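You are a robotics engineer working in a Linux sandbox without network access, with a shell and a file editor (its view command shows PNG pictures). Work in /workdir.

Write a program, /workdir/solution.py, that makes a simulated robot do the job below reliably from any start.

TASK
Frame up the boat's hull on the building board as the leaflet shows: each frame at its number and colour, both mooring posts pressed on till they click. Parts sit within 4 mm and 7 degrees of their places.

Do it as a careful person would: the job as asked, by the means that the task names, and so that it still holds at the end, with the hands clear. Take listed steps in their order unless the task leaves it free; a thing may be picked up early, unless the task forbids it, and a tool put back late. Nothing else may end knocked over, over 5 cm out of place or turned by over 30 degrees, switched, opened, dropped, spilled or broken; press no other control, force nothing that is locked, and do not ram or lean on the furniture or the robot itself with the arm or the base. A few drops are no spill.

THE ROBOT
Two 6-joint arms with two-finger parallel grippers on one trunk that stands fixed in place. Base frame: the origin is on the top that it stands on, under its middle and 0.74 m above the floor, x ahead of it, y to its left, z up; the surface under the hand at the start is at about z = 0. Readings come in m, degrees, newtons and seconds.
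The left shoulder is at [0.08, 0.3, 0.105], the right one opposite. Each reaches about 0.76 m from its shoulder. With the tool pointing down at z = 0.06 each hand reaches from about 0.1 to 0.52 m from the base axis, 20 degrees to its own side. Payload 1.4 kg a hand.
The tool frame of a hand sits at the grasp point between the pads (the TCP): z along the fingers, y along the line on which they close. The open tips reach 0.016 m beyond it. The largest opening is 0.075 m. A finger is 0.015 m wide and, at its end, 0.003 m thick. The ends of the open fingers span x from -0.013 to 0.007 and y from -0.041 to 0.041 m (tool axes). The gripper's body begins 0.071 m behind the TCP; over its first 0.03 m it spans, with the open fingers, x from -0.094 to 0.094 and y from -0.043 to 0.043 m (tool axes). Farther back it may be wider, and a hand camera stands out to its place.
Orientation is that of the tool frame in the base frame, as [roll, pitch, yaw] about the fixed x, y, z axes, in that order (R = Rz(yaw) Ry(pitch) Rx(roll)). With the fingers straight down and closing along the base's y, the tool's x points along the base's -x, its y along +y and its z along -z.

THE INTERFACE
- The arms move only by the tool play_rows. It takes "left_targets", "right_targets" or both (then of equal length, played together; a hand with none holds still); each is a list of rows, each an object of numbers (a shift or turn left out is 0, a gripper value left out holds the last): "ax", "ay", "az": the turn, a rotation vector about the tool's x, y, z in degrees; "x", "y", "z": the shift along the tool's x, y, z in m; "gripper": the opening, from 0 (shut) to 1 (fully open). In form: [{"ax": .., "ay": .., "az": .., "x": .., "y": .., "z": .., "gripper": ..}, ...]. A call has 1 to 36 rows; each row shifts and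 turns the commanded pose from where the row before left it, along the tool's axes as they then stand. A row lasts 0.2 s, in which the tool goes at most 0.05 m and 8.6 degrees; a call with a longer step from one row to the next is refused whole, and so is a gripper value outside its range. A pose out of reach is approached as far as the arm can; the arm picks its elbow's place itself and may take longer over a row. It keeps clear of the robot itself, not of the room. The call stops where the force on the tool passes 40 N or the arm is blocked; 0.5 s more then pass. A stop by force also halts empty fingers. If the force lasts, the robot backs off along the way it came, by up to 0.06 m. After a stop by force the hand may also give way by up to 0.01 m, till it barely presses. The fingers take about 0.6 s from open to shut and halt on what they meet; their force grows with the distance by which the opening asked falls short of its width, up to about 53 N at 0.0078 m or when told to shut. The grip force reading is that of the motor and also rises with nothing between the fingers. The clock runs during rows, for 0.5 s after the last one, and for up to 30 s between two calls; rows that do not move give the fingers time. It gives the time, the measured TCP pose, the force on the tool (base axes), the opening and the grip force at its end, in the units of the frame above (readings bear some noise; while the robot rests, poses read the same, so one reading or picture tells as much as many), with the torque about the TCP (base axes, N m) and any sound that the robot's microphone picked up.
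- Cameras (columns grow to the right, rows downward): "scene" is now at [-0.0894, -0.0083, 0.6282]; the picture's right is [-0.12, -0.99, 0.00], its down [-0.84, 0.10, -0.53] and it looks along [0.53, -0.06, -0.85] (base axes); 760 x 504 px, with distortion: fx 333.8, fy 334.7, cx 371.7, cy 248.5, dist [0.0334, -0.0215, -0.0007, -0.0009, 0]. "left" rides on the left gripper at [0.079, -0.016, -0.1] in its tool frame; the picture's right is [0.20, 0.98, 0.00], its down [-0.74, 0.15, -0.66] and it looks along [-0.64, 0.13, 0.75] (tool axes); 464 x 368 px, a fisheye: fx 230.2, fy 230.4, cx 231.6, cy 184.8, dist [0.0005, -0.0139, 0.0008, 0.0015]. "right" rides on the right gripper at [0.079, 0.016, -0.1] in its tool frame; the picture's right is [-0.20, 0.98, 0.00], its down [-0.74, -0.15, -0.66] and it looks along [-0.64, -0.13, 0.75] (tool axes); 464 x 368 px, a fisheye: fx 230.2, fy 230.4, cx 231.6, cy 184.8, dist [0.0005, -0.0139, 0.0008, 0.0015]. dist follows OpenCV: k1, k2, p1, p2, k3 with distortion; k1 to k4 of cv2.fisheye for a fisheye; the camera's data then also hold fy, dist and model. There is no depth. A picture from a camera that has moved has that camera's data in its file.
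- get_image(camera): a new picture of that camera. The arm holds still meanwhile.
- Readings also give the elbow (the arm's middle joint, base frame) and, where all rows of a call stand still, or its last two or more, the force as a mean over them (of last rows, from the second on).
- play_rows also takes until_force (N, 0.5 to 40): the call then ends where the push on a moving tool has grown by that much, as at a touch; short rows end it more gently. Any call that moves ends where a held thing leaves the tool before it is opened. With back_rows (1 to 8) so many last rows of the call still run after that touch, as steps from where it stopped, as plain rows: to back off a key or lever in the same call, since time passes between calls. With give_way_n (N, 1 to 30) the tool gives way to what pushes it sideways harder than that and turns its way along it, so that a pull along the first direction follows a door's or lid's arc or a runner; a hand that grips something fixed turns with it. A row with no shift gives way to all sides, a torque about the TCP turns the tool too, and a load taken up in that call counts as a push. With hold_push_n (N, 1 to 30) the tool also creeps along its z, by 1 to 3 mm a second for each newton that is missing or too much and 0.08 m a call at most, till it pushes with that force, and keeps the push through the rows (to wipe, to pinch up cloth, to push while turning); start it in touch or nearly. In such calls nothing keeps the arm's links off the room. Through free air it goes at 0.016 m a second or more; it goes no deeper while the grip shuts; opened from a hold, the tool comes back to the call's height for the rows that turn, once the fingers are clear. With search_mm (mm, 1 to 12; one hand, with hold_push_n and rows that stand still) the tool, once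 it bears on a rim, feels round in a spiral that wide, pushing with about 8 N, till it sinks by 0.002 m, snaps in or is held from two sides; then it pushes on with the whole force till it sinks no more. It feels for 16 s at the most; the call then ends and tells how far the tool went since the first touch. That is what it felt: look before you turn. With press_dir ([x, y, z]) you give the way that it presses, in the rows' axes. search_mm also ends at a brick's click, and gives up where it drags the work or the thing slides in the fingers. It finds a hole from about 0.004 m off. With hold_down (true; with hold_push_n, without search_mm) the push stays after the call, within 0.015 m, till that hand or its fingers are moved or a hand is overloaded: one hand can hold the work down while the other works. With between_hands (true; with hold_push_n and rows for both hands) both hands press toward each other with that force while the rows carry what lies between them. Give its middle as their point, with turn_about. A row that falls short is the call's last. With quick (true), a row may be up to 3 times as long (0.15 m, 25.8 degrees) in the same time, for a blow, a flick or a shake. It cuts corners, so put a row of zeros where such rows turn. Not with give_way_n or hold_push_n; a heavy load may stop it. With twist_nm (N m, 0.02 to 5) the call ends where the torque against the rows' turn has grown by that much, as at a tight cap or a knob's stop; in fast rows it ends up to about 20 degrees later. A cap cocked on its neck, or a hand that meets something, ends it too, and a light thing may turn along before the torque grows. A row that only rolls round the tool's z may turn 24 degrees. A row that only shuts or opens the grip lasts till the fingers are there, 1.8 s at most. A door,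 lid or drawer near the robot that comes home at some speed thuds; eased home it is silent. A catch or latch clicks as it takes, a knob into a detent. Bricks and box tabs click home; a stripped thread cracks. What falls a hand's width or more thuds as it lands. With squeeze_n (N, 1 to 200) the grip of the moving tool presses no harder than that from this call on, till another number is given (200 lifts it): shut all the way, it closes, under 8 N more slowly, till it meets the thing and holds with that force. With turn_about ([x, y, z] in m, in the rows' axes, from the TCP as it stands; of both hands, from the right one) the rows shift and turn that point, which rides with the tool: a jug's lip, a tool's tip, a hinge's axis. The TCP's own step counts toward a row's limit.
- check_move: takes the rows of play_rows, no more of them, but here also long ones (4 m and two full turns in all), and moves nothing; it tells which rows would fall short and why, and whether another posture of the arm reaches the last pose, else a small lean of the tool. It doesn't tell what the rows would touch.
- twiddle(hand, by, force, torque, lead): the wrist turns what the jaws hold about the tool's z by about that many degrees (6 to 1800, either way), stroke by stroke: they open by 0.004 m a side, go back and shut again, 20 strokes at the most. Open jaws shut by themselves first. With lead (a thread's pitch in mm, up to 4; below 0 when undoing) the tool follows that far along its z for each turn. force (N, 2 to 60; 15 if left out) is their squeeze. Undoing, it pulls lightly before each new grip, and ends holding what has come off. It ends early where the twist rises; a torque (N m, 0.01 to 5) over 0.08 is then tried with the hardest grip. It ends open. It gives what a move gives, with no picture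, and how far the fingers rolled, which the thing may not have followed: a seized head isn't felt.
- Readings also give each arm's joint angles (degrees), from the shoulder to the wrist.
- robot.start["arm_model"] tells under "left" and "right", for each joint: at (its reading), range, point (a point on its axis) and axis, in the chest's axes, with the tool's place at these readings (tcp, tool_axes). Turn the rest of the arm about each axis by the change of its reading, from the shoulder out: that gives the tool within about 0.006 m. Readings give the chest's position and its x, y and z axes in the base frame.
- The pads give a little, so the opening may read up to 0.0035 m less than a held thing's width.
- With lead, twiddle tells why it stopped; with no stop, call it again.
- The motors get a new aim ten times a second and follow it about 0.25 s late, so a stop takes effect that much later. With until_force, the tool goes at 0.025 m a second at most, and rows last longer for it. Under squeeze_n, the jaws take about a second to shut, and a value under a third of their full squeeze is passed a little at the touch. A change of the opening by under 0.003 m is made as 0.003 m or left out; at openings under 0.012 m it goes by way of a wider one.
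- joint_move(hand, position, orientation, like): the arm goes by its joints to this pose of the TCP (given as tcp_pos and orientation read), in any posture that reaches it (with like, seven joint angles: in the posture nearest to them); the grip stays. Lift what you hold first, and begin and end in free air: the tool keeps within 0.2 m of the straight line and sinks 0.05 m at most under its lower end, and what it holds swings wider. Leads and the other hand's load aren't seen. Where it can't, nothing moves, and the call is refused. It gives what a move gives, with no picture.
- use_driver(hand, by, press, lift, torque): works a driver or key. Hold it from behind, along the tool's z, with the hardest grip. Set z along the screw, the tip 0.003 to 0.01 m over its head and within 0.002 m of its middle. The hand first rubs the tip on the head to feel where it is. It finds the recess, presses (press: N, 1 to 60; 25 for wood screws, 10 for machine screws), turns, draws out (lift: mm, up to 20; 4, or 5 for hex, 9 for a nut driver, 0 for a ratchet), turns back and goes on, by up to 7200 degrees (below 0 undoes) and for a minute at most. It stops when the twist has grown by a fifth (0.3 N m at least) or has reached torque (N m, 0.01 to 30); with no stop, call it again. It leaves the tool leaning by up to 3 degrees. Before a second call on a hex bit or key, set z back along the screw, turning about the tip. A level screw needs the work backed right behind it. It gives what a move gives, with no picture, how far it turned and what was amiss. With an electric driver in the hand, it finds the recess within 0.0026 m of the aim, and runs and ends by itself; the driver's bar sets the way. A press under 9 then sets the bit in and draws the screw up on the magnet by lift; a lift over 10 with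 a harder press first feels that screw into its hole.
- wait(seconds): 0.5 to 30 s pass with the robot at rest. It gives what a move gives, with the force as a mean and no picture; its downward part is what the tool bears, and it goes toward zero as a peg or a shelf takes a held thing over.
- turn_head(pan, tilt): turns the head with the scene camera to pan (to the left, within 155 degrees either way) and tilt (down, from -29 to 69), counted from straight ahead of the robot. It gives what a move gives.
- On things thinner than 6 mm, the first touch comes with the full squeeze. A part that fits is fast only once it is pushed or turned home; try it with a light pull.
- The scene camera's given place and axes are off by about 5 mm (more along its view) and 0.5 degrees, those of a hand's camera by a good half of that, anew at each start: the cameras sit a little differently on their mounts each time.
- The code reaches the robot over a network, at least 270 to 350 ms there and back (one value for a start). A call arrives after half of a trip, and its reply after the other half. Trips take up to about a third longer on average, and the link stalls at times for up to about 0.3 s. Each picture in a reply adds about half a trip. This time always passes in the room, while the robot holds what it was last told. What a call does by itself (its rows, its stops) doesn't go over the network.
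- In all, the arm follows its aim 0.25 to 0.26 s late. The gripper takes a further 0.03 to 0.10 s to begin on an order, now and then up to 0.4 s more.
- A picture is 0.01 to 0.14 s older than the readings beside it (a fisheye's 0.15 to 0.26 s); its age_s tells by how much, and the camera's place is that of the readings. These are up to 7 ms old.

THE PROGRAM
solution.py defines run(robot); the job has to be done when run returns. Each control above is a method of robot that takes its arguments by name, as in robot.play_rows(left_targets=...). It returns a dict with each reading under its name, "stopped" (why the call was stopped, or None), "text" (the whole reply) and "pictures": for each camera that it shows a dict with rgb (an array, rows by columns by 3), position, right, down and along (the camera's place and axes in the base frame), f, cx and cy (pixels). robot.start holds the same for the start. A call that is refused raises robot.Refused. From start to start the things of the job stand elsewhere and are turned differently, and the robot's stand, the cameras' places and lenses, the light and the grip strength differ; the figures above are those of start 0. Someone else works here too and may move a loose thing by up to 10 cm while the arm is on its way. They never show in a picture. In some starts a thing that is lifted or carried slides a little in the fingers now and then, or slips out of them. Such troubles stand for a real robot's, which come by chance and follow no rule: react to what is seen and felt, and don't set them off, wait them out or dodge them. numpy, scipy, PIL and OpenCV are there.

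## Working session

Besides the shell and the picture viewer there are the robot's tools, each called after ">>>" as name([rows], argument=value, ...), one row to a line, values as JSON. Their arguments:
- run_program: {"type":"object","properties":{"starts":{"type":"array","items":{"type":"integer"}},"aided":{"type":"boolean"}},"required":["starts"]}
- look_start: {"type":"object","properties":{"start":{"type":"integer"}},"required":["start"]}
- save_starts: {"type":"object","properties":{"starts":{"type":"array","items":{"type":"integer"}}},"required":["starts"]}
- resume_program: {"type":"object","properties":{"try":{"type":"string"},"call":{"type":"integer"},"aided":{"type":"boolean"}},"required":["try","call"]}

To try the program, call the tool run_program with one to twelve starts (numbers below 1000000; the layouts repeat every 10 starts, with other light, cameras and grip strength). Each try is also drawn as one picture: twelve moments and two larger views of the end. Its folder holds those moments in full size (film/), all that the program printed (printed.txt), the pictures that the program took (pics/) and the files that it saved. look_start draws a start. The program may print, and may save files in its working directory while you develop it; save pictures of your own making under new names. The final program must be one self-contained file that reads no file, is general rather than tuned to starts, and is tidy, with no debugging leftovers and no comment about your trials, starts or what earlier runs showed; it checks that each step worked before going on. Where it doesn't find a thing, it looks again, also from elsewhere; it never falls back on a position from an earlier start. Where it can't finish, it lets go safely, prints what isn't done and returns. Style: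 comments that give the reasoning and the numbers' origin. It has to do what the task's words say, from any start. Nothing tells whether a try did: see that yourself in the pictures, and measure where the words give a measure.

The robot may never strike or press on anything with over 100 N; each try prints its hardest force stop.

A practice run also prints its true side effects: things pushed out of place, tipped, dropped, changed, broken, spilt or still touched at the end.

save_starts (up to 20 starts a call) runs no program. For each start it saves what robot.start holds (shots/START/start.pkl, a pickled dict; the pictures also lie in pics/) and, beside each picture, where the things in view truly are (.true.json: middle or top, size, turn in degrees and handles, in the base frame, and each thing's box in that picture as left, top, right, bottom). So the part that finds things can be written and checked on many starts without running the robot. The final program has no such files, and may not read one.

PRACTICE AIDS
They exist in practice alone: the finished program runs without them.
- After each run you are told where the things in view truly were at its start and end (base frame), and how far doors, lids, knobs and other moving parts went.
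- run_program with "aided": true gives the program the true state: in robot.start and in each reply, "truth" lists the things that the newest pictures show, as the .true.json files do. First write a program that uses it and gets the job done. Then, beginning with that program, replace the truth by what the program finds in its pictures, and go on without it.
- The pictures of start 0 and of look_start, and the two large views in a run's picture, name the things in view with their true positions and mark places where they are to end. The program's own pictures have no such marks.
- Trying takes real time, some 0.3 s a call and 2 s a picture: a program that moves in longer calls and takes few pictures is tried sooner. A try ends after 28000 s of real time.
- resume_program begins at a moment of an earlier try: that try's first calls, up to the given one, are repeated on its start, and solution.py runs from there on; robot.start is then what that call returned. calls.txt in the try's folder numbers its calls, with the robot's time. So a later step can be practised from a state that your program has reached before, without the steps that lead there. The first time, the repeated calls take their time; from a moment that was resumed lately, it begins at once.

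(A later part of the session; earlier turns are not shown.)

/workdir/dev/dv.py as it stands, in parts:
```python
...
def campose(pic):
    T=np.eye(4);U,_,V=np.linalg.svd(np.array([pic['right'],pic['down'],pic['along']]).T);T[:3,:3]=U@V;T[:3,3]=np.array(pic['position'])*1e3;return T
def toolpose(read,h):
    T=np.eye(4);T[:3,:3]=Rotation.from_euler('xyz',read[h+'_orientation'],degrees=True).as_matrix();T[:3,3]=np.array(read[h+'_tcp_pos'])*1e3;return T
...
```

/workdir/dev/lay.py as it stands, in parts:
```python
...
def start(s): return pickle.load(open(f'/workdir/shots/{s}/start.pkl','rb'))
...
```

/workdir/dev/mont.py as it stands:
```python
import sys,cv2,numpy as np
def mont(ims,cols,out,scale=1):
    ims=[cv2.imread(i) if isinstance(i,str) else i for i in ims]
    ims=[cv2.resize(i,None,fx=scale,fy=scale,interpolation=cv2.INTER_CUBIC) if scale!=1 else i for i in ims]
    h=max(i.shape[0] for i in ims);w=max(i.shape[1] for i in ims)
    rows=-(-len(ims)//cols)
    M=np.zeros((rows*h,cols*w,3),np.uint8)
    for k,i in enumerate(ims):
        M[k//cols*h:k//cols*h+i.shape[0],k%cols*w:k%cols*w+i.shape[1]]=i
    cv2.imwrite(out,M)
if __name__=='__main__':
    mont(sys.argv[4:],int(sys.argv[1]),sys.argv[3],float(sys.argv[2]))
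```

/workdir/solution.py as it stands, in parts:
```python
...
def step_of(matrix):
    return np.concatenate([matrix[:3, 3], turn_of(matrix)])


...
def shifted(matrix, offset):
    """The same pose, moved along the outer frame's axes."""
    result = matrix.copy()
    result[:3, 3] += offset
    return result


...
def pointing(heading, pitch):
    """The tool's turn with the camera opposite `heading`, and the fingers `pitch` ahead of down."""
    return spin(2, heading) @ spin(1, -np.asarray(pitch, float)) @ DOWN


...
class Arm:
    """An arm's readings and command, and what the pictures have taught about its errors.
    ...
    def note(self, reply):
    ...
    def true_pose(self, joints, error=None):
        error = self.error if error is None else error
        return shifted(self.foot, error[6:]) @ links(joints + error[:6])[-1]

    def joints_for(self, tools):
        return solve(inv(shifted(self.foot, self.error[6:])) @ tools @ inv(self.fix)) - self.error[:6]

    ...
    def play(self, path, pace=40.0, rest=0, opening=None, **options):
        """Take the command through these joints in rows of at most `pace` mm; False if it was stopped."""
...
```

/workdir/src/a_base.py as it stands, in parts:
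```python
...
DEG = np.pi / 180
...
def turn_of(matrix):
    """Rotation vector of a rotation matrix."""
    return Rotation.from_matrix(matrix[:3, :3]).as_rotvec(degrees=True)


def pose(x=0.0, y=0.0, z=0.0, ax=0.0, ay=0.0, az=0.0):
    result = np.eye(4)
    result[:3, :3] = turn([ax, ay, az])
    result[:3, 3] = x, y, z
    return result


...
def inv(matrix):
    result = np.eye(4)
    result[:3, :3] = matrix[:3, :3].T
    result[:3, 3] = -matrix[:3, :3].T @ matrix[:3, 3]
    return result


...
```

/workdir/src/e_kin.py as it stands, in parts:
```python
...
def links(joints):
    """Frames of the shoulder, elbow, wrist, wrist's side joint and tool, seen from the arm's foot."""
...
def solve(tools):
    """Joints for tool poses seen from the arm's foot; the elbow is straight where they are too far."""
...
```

View /workdir/tmp/a.png

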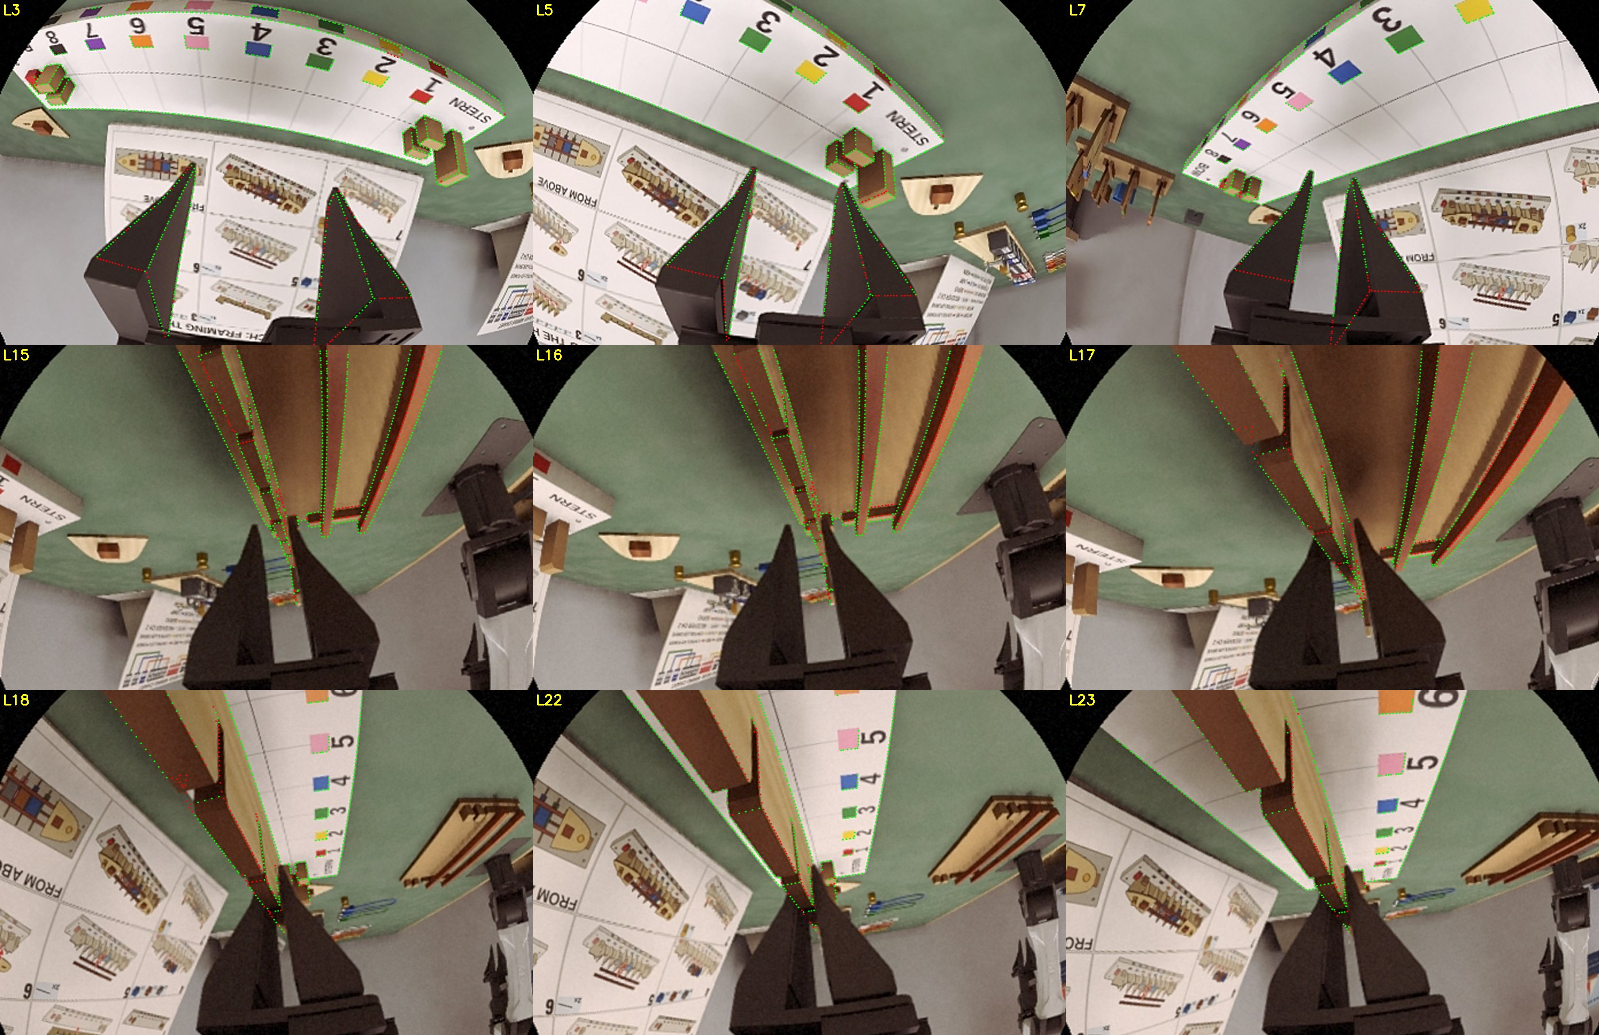

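```bash
cd /workdir && cat > dev/tape.py <<'E'
from dv import *
def tape(run):
    d=glob.glob('/workdir/runs/*'+run)[-1];out=[]
    with open(d+'/tape.pkl','rb') as f:
        while True:
            try: out.append(pickle.load(f))
            except EOFError: return out
def joints(T,h):
    foot=pose(60,300 if h=='left' else -300);C=toolpose(T[0][2],h);out=[]
    for i,(n,kw,r) in enumerate(T):
        if n=='get_image':
            if kw['camera']==h: out.append((i,'pic',None,solve(inv(foot)@campose(r['pictures'][h])@inv(inv(toolpose(T[0][2],h))@campose(T[0][2]['pictures'][h]))),None))
            continue
        if h+'_targets' not in kw: continue
        for row in kw[h+'_targets']: C=C@pose(*[row.get(k,0)*s for k,s in zip(('x','y','z','ax','ay','az'),(1e3,1e3,1e3,1,1,1))])
        R=toolpose(r,h);out.append((i,len(kw[h+'_targets']),solve(inv(foot)@C),solve(inv(foot)@R),R[:3,3]-C[:3,3],r[h+'_force']))
        if r['stopped']: C=R
    return out
if __name__=='__main__':
    last=None
    for o in joints(tape(sys.argv[1]),sys.argv[2]):
        if int(sys.argv[3])<=o[0]<=int(sys.argv[4]):
            if o[1]=='pic': print('     pic moved',o[3]-last[3]) if abs(o[3]-last[3]).max()>0.12 else 0
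            else: print(o[0],o[1],o[2].round(0),'dcmd',o[2]-last[2],'lag',o[3]-o[2],o[4].round(1),o[5])
        if o[1]!='pic': last=o
E
cd dev; python3 tape.py 012_start14 right 16 41
```

```text
16 16 [ 37.  29.  61.  61. -20. -32.] dcmd [ 86.74  28.69 -13.57 -34.29 -20.27 -31.83] lag [ 0.18 -0.32  0.49  0.61  0.34  0.33] [-4.8 -0.7 -1.3] [-2.5, -2.3, -1.2]
     pic moved [-0.02 -0.06  0.15 -0.21 -0.04  0.07]
18 6 [ 29.  32.  55.  77. -20. -47.] dcmd [ -8.23   3.68  -6.59  16.7   -0.17 -14.98] lag [ 0.04  0.18 -0.55 -0.02  0.3   0.6 ] [1.3 1.7 1.3] [-3.1, -1.4, -2.1]
     pic moved [-0.04 -0.14  0.28 -0.23  0.09  0.03]
20 13 [35. 37. 52. 63.  9. 22.] dcmd [  6.31   4.56  -2.73 -14.74  29.8   68.53] lag [ 0.04 -0.34 -0.24  1.24 -0.82 -0.8 ] [-2.5 -3.6  2.5] [-3.5, -2.9, -0.9]
     pic moved [-0.05 -0.06  0.16 -0.05  0.07  0.2 ]
23 11 [65. 47. 39. 62. 14. 26.] dcmd [ 29.93  10.01 -13.5   -0.32   4.62   3.97] lag [-0.03 -0.4   0.55  0.23 -0.41 -0.34] [-0.1 -3.  -0.1] [-2.1, -3.0, -0.8]
     pic moved [-0.09  0.25 -0.34  0.06  0.06  0.09]
25 2 [65. 47. 40. 60. 14. 26.] dcmd [-0.08 -0.22  1.49 -2.18  0.21 -0.16] lag [-0.02  0.14 -0.85  1.18 -0.4  -0.2 ] [ 0.4 -1.9  1.7] [-1.6, 0.7, 1.1]
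27 6 [65. 46. 48. 53. 14. 26.] dcmd [-0.09 -0.22  7.75 -7.42  0.11  0.08] lag [ 0.06  0.13 -0.48  1.29 -0.52 -0.35] [-0.7 -3.2 -0.7] [0.1, 2.3, 0.7]
     pic moved [-0.03 -0.    0.09 -0.16 -0.05  0.1 ]
29 2 [65. 46. 48. 53. 14. 26.] dcmd [0. 0. 0. 0. 0. 0.] lag [ 0.06 -0.15  0.2   0.47 -0.41 -0.14] [-0.6 -2.5 -0.8] [-1.1, -1.8, 0.5]
30 3 [65. 46. 43. 58. 14. 25.] dcmd [ 0.06 -0.39 -4.83  5.74 -0.41 -0.14] lag [-0.03  0.16  0.17 -0.58  0.2   0.03] [ 0.4  1.4 -1.5] [-1.4, 0.6, -1.7]
31 17 [29. 53. 21. 88. 29. 60.] dcmd [-35.56   6.41 -21.89  29.64  14.92  34.97] lag [-0.01  0.68 -2.28  1.31 -0.9  -0.34] [ 2.1 -1.8  3.8] [-4.0, -2.1, -1.9]
     pic moved [-0.08  0.11 -0.09  0.21 -0.05  0.13]
33 3 [29. 52. 25. 85. 29. 60.] dcmd [ 0.34 -0.73  3.71 -2.64  0.04 -0.46] lag [-0.11  0.83 -1.43  1.49 -0.79 -0.02] [ 0.2 -3.6 -1.8] [4.0, 2.2, 0.1]
     pic moved [-0.07  0.13  0.02  0.05 -0.06  0.19]
35 2 [30. 51. 26. 84. 30. 60.] dcmd [ 0.27 -0.63  0.92 -1.24  0.76 -0.27] lag [-0.09  1.44 -2.23  2.35 -1.11  0.27] [-0.2 -4.8 -4.2] [2.3, 0.8, 0.1]
     pic moved [-0.07  0.21 -0.38  0.31 -0.11  0.14]
37 2 [30. 51. 27. 83. 30. 59.] dcmd [ 0.06 -0.58  0.88 -0.97  0.42 -0.32] lag [-0.03  0.79 -0.79  1.82 -1.63  0.28] [-1.4 -6.6 -5.9] [4.3, 0.2, -0.2]
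     pic moved [-0.07  0.3  -0.47  0.35 -0.01  0.22]
39 2 [30. 51. 26. 83. 31. 60.] dcmd [-0.23  0.24 -0.7   0.17  1.05  0.16] lag [-0.02  0.9  -1.72  1.48 -0.83  0.23] [ 0.9 -2.5 -1.1] [1.8, 1.3, 0.0]
     pic moved [-0.02  0.26 -0.35  0.35 -0.07  0.17]
41 3 [30. 51. 26. 83. 31. 60.] dcmd [0. 0. 0. 0. 0. 0.] lag [  0.1   -6.45  20.42 -17.76   3.1   -0.9 ] [ -5.1   8.5 -31.8] [4.9, 2.3, 4.4]
```

```bash
cd /workdir && cat > dev/e8.py <<'E'
import pickle
def run(robot):
    h='right';arm=Arm(robot,h);D=[]
    v=int(round(robot.start['left_tcp_pos'][0]*1e4))
    def rec(tag): D.append((tag,arm.reply['time'],arm.aim.copy(),arm.joints.copy(),arm.reply[h+'_force'],arm.reply[h+'_wrist_torque']))
    def anchor(T):
        arm.note(robot.joint_move(hand=h,position=list(T[:3,3]/1e3),orientation=list(Rotation.from_matrix(T[:3,:3]).as_euler('xyz',degrees=True))));arm.aim=arm.joints_for(T)
    rng=np.random.default_rng(1)
    for T in (shifted(pointing(0,28),[470,-60,150.]),):
        anchor(T);q=arm.aim.copy();rec('anchor')
        for k in range(6):
            arm.play([arm.joints_for(T@pose(*rng.normal(size=6)*[12,12,8,3,3,3]))],20);arm.play([q],6);rec('move')
            for j in range(5): arm.note(robot.wait(seconds=0.5 if j<4 else 5));rec('wait')
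        for j in range(6):
            for d in (0.3,0.3,0.3,0.3,0.3,-0.3,-0.3,-0.3,-0.3,-0.3,-0.3,-0.3,-0.3,0.3,0.3,0.3):
                arm.play([arm.aim+np.eye(6)[j]*d],20,3);rec('step%d'%j)
    pickle.dump(D,open('d.pkl','wb'))
E
cat src/[a-h]*.py dev/e8.py > solution.py
```

```text
(no output)
```

>>> run_program(starts=[14], aided=true)

```text
start 14: the program ran to its end; ended at 235 s after 139 calls; force stops 0; side effects: none; picture: runs/013_start14/film.png
truly, at the start (base frame, m): plywood keel middle [0.274, 0.208, 0.049], turned -90.0 degrees; hull frame middle [0.182, -0.176, 0.04], turned -96.0 degrees; hull frame middle [0.228, -0.181, 0.04], turned -96.0 degrees; hull frame middle [0.274, -0.186, 0.04], turned -96.0 degrees; hull frame middle [0.32, -0.191, 0.04], turned -96.0 degrees; hull frame middle [0.278, -0.333, 0.04], turned -87.0 degrees; hull frame middle [0.324, -0.331, 0.04], turned -87.0 degrees; hull frame middle [0.369, -0.329, 0.04], turned -87.0 degrees; hull frame middle [0.415, -0.326, 0.04], turned -87.0 degrees; motor bed middle [0.3, -0.508, 0.016], turned -77.0 degrees; servo bed middle [0.356, -0.45, 0.016], turned -111.0 degrees; ballast saddle middle [0.515, -0.454, 0.012], turned -84.0 degrees; deck stringer middle [0.195, 0.211, 0.023], turned -90.0 degrees; deck stringer middle [0.235, 0.205, 0.023], turned -90.0 degrees; pointed foredeck middle [0.614, -0.318, 0.008], turned -91.0 degrees; rounded afterdeck middle [0.493, 0.331, 0.008], turned -125.0 degrees
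truly, at the end (base frame, m): plywood keel middle [0.274, 0.208, 0.049], turned -90.0 degrees; hull frame middle [0.182, -0.176, 0.04], turned -96.0 degrees; hull frame middle [0.228, -0.181, 0.04], turned -96.0 degrees; hull frame middle [0.274, -0.186, 0.04], turned -96.0 degrees; hull frame middle [0.32, -0.191, 0.04], turned -96.0 degrees; hull frame middle [0.278, -0.333, 0.04], turned -87.0 degrees; hull frame middle [0.324, -0.331, 0.04], turned -87.0 degrees; hull frame middle [0.369, -0.329, 0.04], turned -87.0 degrees; hull frame middle [0.415, -0.326, 0.04], turned -87.0 degrees; motor bed middle [0.3, -0.508, 0.016], turned -77.0 degrees; servo bed middle [0.356, -0.45, 0.016], turned -111.0 degrees; ballast saddle middle [0.515, -0.454, 0.012], turned -84.0 degrees; deck stringer middle [0.195, 0.211, 0.023], turned -90.0 degrees; deck stringer middle [0.235, 0.205, 0.023], turned -90.0 degrees; pointed foredeck middle [0.614, -0.318, 0.008], turned -91.0 degrees; rounded afterdeck middle [0.493, 0.331, 0.008], turned -125.0 degrees
```

```bash
cd /workdir/dev && cat > q1.py <<'E'
from dv import *
D=pickle.load(open(glob.glob('../runs/*'+sys.argv[1])[-1]+'/d.pkl','rb'))
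def tau(q,F,M):
    T=links(q)[-1];o=[]
    for e in np.eye(6)*0.01:
        U=links(q+e)[-1];o.append(((U[:3,3]-T[:3,3])/1e3@F+turn_of(U[:3,:3]@T[:3,:3].T)*DEG@M)/(0.01*DEG))
    return np.array(o)
q0=D[0][2]
for tag,t,a,q,F,M in D[:25]: print(tag,t,q-a,tau(q,F,M),(links(q)[-1]-links(a)[-1])[:3,3].round(1))
for j in range(6):
    S=[d for d in D if d[0]=='step%d'%j]
    print(j,'cmd',np.array([d[2][j]-q0[j] for d in S]).round(1));print('  got',np.array([d[3][j]-q0[j] for d in S]));print('  tau',np.array([tau(*d[3:])[j] for d in S]))
    if j==3: print('  el ',np.array([d[3][2]-q0[2] for d in S]));print('  sh ',np.array([d[3][1]-q0[1] for d in S]))
E
python3 q1.py 013_start14
```

```text
anchor 1.3 [-0.01 -0.46  0.62  0.7   1.6   1.93] [0.02 0.25 1.05 1.1  0.02 0.1 ] [-6.6 -0.3 -0.9]
move 3.5 [-0.16  0.33 -0.14  0.48  1.09 -0.12] [-0.03 -0.5  -1.35 -1.25  0.02 -0.14] [-2.   1.  -2.7]
wait 4.8 [-0.16  0.1   0.26  0.23  0.82 -0.1 ] [ 0.02 -1.18 -1.71 -1.24  0.01 -0.13] [-1.9  0.1 -2.7]
wait 6.0 [-0.16  0.1   0.26  0.23  0.82 -0.1 ] [-0.45 -0.3  -1.12 -1.09 -0.15 -0.08] [-1.9  0.1 -2.7]
wait 7.3 [-0.16  0.11  0.22  0.26  0.82 -0.1 ] [ 0.15  0.1  -0.8  -1.    0.07 -0.1 ] [-1.9  0.1 -2.6]
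wait 8.6 [-0.15  0.09  0.26  0.24  0.82 -0.1 ] [ 0.32 -0.52 -0.98 -0.79  0.14 -0.09] [-2.   0.1 -2.6]
wait 14.4 [-0.16  0.06  0.26  0.27  0.82 -0.1 ] [ 0.02 -0.13 -0.63 -0.64  0.04 -0.07] [-2.1  0.  -2.4]
move 16.6 [ 0.17  0.43 -0.37  1.01 -0.39 -0.96] [ 0.06 -0.56 -1.18 -1.   -0.   -0.14] [-2.4 -0.5 -2.4]
wait 17.9 [ 0.05  0.34 -0.15  0.7  -0.27 -0.53] [ 0.06  0.12 -0.49 -0.66  0.04 -0.11] [-1.6 -1.1 -2.5]
wait 19.2 [ 0.05  0.34 -0.19  0.73 -0.27 -0.53] [ 0.16 -0.4  -0.73 -0.58  0.03 -0.07] [-1.6 -1.1 -2.4]
wait 20.4 [ 0.05  0.35 -0.23  0.75 -0.27 -0.53] [ 0.36 -0.73 -1.12 -0.8   0.06 -0.1 ] [-1.6 -1.1 -2.3]
wait 21.7 [ 0.02  0.28 -0.1   0.64 -0.17 -0.49] [ 0.33 -0.38 -0.73 -0.6   0.11 -0.1 ] [-1.6 -1.1 -2.3]
wait 27.5 [ 0.02  0.25 -0.15  0.63 -0.23 -0.47] [-0.19 -0.14 -0.56 -0.57 -0.08 -0.1 ] [-1.4 -1.1 -1.8]
move 29.9 [ 0.13  0.43 -0.31  1.2  -0.63  0.08] [ 0.36 -0.33 -1.08 -1.04  0.1  -0.07] [-2.7 -2.7 -2.8]
wait 31.2 [ 0.15  0.43 -0.25  0.68 -0.66 -0.  ] [-0.33 -0.61 -1.37 -1.19 -0.2  -0.04] [-1.1 -1.5 -2.6]
wait 32.5 [ 0.11  0.35 -0.13  0.58 -0.55  0.05] [ 0.09 -0.31 -0.94 -0.89 -0.01 -0.08] [-1.1 -1.6 -2.5]
wait 33.8 [ 0.13  0.23  0.08  0.4  -0.61  0.06] [ 0.79 -0.38 -0.92 -0.82  0.22 -0.13] [-1.1 -1.6 -2.5]
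wait 35.0 [ 0.14  0.21  0.09  0.41 -0.61  0.05] [ 0.28  0.   -0.84 -0.97  0.02 -0.07] [-1.2 -1.6 -2.4]
wait 40.8 [ 0.07  0.24  0.1   0.46 -0.54  0.09] [ 0.28 -0.64 -1.12 -0.86  0.03 -0.04] [-1.2 -2.  -2.7]
move 43.0 [-0.17  0.13  0.27  1.21  0.9  -0.6 ] [-0.15 -0.47 -1.31 -1.21 -0.04 -0.09] [-5.4 -1.6 -4. ]
wait 44.3 [-0.13  0.23  0.11  0.62  0.57 -0.58] [ 0.14  0.18 -0.17 -0.31  0.07 -0.04] [-2.6 -0.5 -3.3]
wait 45.6 [-0.11  0.12  0.29  0.47  0.52 -0.57] [-0.19 -0.13 -0.52 -0.5  -0.05 -0.04] [-2.6 -0.5 -3.2]
wait 46.9 [-0.11  0.13  0.25  0.5   0.52 -0.57] [-0.02  0.2  -0.21 -0.36  0.07 -0.09] [-2.6 -0.5 -3.1]
wait 48.2 [-0.1   0.16  0.19  0.54  0.51 -0.58] [-0.27 -0.3  -0.47 -0.33 -0.07 -0.  ] [-2.6 -0.4 -3. ]
wait 54.0 [-0.08  0.29 -0.12  0.72  0.5  -0.6 ] [ 0.04  0.06 -0.34 -0.43  0.05 -0.04] [-2.4 -0.1 -2.6]
0 cmd [ 0.3  0.6  0.9  1.2  1.5  1.2  0.9  0.6  0.3  0.  -0.3 -0.6 -0.9 -0.6 -0.3  0. ]
  got [ 0.34  0.53  0.88  1.25  1.47  1.32  1.03  0.72  0.37  0.09 -0.26 -0.63 -0.9  -0.85 -0.49 -0.12]
  tau [-0.01 -0.06 -0.42 -0.28 -0.35  0.07  0.6   0.01  0.06  0.09  0.13 -0.25 -0.17  0.66 -0.02 -0.02]
1 cmd [ 0.3  0.6  0.9  1.2  1.5  1.2  0.9  0.6  0.3  0.  -0.3 -0.6 -0.9 -0.6 -0.3  0. ]
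  got [ 0.04  0.23  0.48  0.68  0.63  0.64  0.78  0.73  0.38  0.47  0.14 -0.56 -0.46 -0.55 -0.54 -0.44]
  tau [-0.1   0.92  0.99  0.73 -0.61 -0.39  0.74  1.02 -0.41  0.73  0.23  0.01  0.98 -0.51 -0.62 -0.66]
2 cmd [ 0.3  0.6  0.9  1.2  1.5  1.2  0.9  0.6  0.3  0.  -0.3 -0.6 -0.9 -0.6 -0.3  0. ]
  got [ 1.13  1.39  1.5   1.65  1.4   0.47  0.86 -0.05  0.49 -0.74 -0.42 -1.26 -1.04 -0.14  0.24 -0.51]
  tau [-0.92  1.28 -0.44  0.78  0.78  1.48 -0.07  1.15 -0.64  1.28  0.87 -0.75 -0.24 -1.39 -0.81  1.11]
3 cmd [ 0.3  0.6  0.9  1.2  1.5  1.2  0.9  0.6  0.3  0.  -0.3 -0.6 -0.9 -0.6 -0.3  0. ]
  got [-0.11  0.18  0.03  0.31  0.85  0.95  0.75  0.8   0.37  0.37  0.09  0.04 -0.14 -0.41 -0.46 -0.51]
  tau [-0.74  0.49 -0.84 -0.91  0.29  0.88  0.21  0.82 -0.05  1.15  0.15  1.04  0.35 -0.79  0.09 -0.69]
  el  [ 0.47  0.14  0.41  0.5   0.35 -0.11  0.96  0.16  0.62  0.09  0.19 -0.18 -0.15  0.35 -0.35  0.11]
  sh  [-0.06  0.08 -0.05 -0.06  0.01  0.04 -0.15 -0.08 -0.13 -0.07 -0.03  0.05  0.07 -0.03  0.1   0.05]
4 cmd [ 0.3  0.6  0.9  1.2  1.5  1.2  0.9  0.6  0.3  0.  -0.3 -0.6 -0.9 -0.6 -0.3  0. ]
  got [-0.02  0.01  0.72  0.74  0.72  0.75  0.73  0.75  0.67  0.62  0.53  0.07 -0.16 -0.2  -0.21 -0.1 ]
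  tau [-0.13 -0.17  0.05 -0.   -0.07  0.07  0.01 -0.09  0.1   0.07  0.05  0.15  0.04  0.03 -0.18  0.05]
5 cmd [ 0.3  0.6  0.9  1.2  1.5  1.2  0.9  0.6  0.3  0.  -0.3 -0.6 -0.9 -0.6 -0.3  0. ]
  got [-0.06 -0.06  0.53  0.53  0.96  0.99  0.99  0.91  0.86  0.86  0.23  0.23 -0.52 -0.38 -0.38 -0.28]
  tau [-0.02  0.02 -0.06 -0.07 -0.09 -0.   -0.   -0.02 -0.1  -0.07 -0.1  -0.04 -0.03 -0.05 -0.05 -0.08]
```

```bash
cd /workdir && cat > dev/e9.py <<'E'
import pickle
def run(robot):
    h='right';arm=Arm(robot,h);D=[]
    def anchor(T):
        arm.note(robot.joint_move(hand=h,position=list(T[:3,3]/1e3),orientation=list(Rotation.from_matrix(T[:3,:3]).as_euler('xyz',degrees=True))));arm.aim=arm.joints_for(T)
    def rows(poses,rest=0):
        C=arm.true_pose(arm.aim);R=[]
        for P in poses: R.append(dict(zip(("x", "y", "z", "ax", "ay", "az"), map(float, step_of(inv(C)@P) * [1e-3, 1e-3, 1e-3, 1, 1, 1]))));C=P
        arm.note(robot.play_rows(right_targets=R+[{}]*rest));arm.aim=arm.joints_for(C)
    rng=np.random.default_rng(1)
    for p,T in enumerate((shifted(pointing(0,28),[470,-60,150.]),shifted(pointing(70,20),[430,-60,140.]))):
        anchor(T)
        for S in range(6):
            for k in range(10):
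                G=T@pose(*rng.normal(size=6)*[1.2,1.2,1,.25,.25,.25])
                if S==0: rows([G])
                if S==1: rows([G],5)
                if S==2: rows([pose(z=z)@G for z in(5,10,10,7,4,2,0)])
                if S==3: rows([G@pose(ax=a*np.sin(i*np.pi/2),ay=a*np.cos(i*np.pi/2),az=a*np.sin(i*np.pi/2)) for i,a in enumerate(np.linspace(2,0,13))])
                if S==4: rows([arm.true_pose(arm.joints_for(G)+a*np.array([.6,-1.2,1,1.8,1.8,1.8])) for a in(.7,1,1,.75,.5,.3,.15,0)])
                if S==5: rows([G@pose(ax=a*(-1)**i,ay=a*(-1)**i,az=a*(-1)**i) for i,a in enumerate(np.linspace(2,0,11))])
                o=[arm.joints.copy()]
                for j in range(2): arm.note(robot.wait(seconds=0.5));o.append(arm.joints.copy())
                D.append((p,S,arm.aim.copy(),o))
        pickle.dump(D,open('d.pkl','wb'))
E
cat src/[a-h]*.py dev/e9.py > solution.py
cat > dev/q2.py <<'E'
from dv import *
D=pickle.load(open(glob.glob('../runs/*'+sys.argv[1])[-1]+'/d.pkl','rb'))
for p,S in sorted({d[:2] for d in D}):
    d=[x for x in D if x[:2]==(p,S)]
    E=np.array([[np.r_[(links(q)[-1]-links(x[2])[-1])[:3,3],q-x[2]] for q in x[3]] for x in d])
    print(p,S,'mean',E[:,-1,:3].mean(0).round(1),'sd',*[E[:,k,:3].std(0).round(1) for k in range(E.shape[1])],'jsd',E[:,-1,3:].std(0))
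E
```

```text
(no output)
```

>>> run_program(starts=[14], aided=true)

```text
start 14: the program ran to its end; ended at 593 s after 362 calls; force stops 0; side effects: none; picture: runs/014_start14/film.png
truly, at the start (base frame, m): plywood keel middle [0.274, 0.208, 0.049], turned -90.0 degrees; hull frame middle [0.182, -0.176, 0.04], turned -96.0 degrees; hull frame middle [0.228, -0.181, 0.04], turned -96.0 degrees; hull frame middle [0.274, -0.186, 0.04], turned -96.0 degrees; hull frame middle [0.32, -0.191, 0.04], turned -96.0 degrees; hull frame middle [0.278, -0.333, 0.04], turned -87.0 degrees; hull frame middle [0.324, -0.331, 0.04], turned -87.0 degrees; hull frame middle [0.369, -0.329, 0.04], turned -87.0 degrees; hull frame middle [0.415, -0.326, 0.04], turned -87.0 degrees; motor bed middle [0.3, -0.508, 0.016], turned -77.0 degrees; servo bed middle [0.356, -0.45, 0.016], turned -111.0 degrees; ballast saddle middle [0.515, -0.454, 0.012], turned -84.0 degrees; deck stringer middle [0.195, 0.211, 0.023], turned -90.0 degrees; deck stringer middle [0.235, 0.205, 0.023], turned -90.0 degrees; pointed foredeck middle [0.614, -0.318, 0.008], turned -91.0 degrees; rounded afterdeck middle [0.493, 0.331, 0.008], turned -125.0 degrees
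truly, at the end (base frame, m): plywood keel middle [0.274, 0.208, 0.049], turned -90.0 degrees; hull frame middle [0.182, -0.176, 0.04], turned -96.0 degrees; hull frame middle [0.228, -0.181, 0.04], turned -96.0 degrees; hull frame middle [0.274, -0.186, 0.04], turned -96.0 degrees; hull frame middle [0.32, -0.191, 0.04], turned -96.0 degrees; hull frame middle [0.278, -0.333, 0.04], turned -87.0 degrees; hull frame middle [0.324, -0.331, 0.04], turned -87.0 degrees; hull frame middle [0.369, -0.329, 0.04], turned -87.0 degrees; hull frame middle [0.415, -0.326, 0.04], turned -87.0 degrees; motor bed middle [0.3, -0.508, 0.016], turned -77.0 degrees; deck stringer middle [0.195, 0.211, 0.023], turned -90.0 degrees; deck stringer middle [0.235, 0.205, 0.023], turned -90.0 degrees; pointed foredeck middle [0.614, -0.318, 0.008], turned -91.0 degrees; rounded afterdeck middle [0.493, 0.331, 0.008], turned -125.0 degrees; mooring post middle [0.509, 0.439, 0.011], turned 179.0 degrees; mooring post middle [0.397, 0.413, 0.011], turned -177.0 degrees
```

```bash
cd /workdir/dev && python3 q2.py 014_start14
```

```text
0 0 mean [-1.2  0.3 -0.6] sd [1.3 1.  1.5] [1.2 1.  1.6] [1.2 1.  1.5] jsd [0.05 0.39 0.47 0.42 0.23 0.29]
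0 1 mean [-0.   0.9  0.6] sd [1.2 0.5 1.7] [1.2 0.5 1.7] [1.3 0.6 1.7] jsd [0.04 0.31 0.45 0.56 0.18 0.25]
0 2 mean [-1.3 -0.6 -2. ] sd [0.5 0.4 0.6] [0.5 0.5 0.5] [0.5 0.5 0.5] jsd [0.04 0.14 0.29 0.2  0.17 0.17]
0 3 mean [ 0.2 -0.3 -1.5] sd [0.9 0.5 1.5] [0.9 0.5 1.3] [0.9 0.5 1.3] jsd [0.04 0.15 0.38 0.17 0.07 0.08]
0 4 mean [-2.2  0.5  0.4] sd [0.5 0.4 0.3] [0.4 0.4 0.5] [0.4 0.4 0.5] jsd [0.07 0.2  0.34 0.25 0.14 0.08]
0 5 mean [ 0.1  0.1 -0.7] sd [0.7 0.7 1. ] [0.8 0.7 1. ] [0.8 0.7 0.9] jsd [0.05 0.11 0.23 0.1  0.16 0.09]
1 0 mean [ 0.5 -0.4 -0.7] sd [1.6 0.7 1.2] [1.3 0.6 1.2] [1.3 0.6 1.2] jsd [0.05 0.21 0.25 0.38 0.22 0.31]
1 1 mean [ 0.2 -0.4 -0.6] sd [1.  0.5 1.4] [1.  0.5 1.4] [1.  0.5 1.4] jsd [0.08 0.31 0.44 0.45 0.23 0.24]
1 2 mean [-1.1 -1.2 -2.1] sd [0.6 0.5 0.7] [0.5 0.5 0.7] [0.5 0.5 0.7] jsd [0.08 0.23 0.43 0.32 0.28 0.28]
1 3 mean [-0.7 -0.5 -1.6] sd [0.8 0.5 1. ] [0.8 0.5 1. ] [0.8 0.5 1. ] jsd [0.05 0.11 0.24 0.12 0.06 0.06]
1 4 mean [-1.8  0.1  0.8] sd [0.5 0.3 0.5] [0.4 0.3 0.4] [0.4 0.3 0.4] jsd [0.07 0.31 0.48 0.33 0.14 0.12]
1 5 mean [ 1.5 -0.6 -0.3] sd [1.3 0.8 1.6] [1.3 0.8 1.5] [1.2 0.8 1.4] jsd [0.08 0.07 0.34 0.13 0.08 0.09]
```

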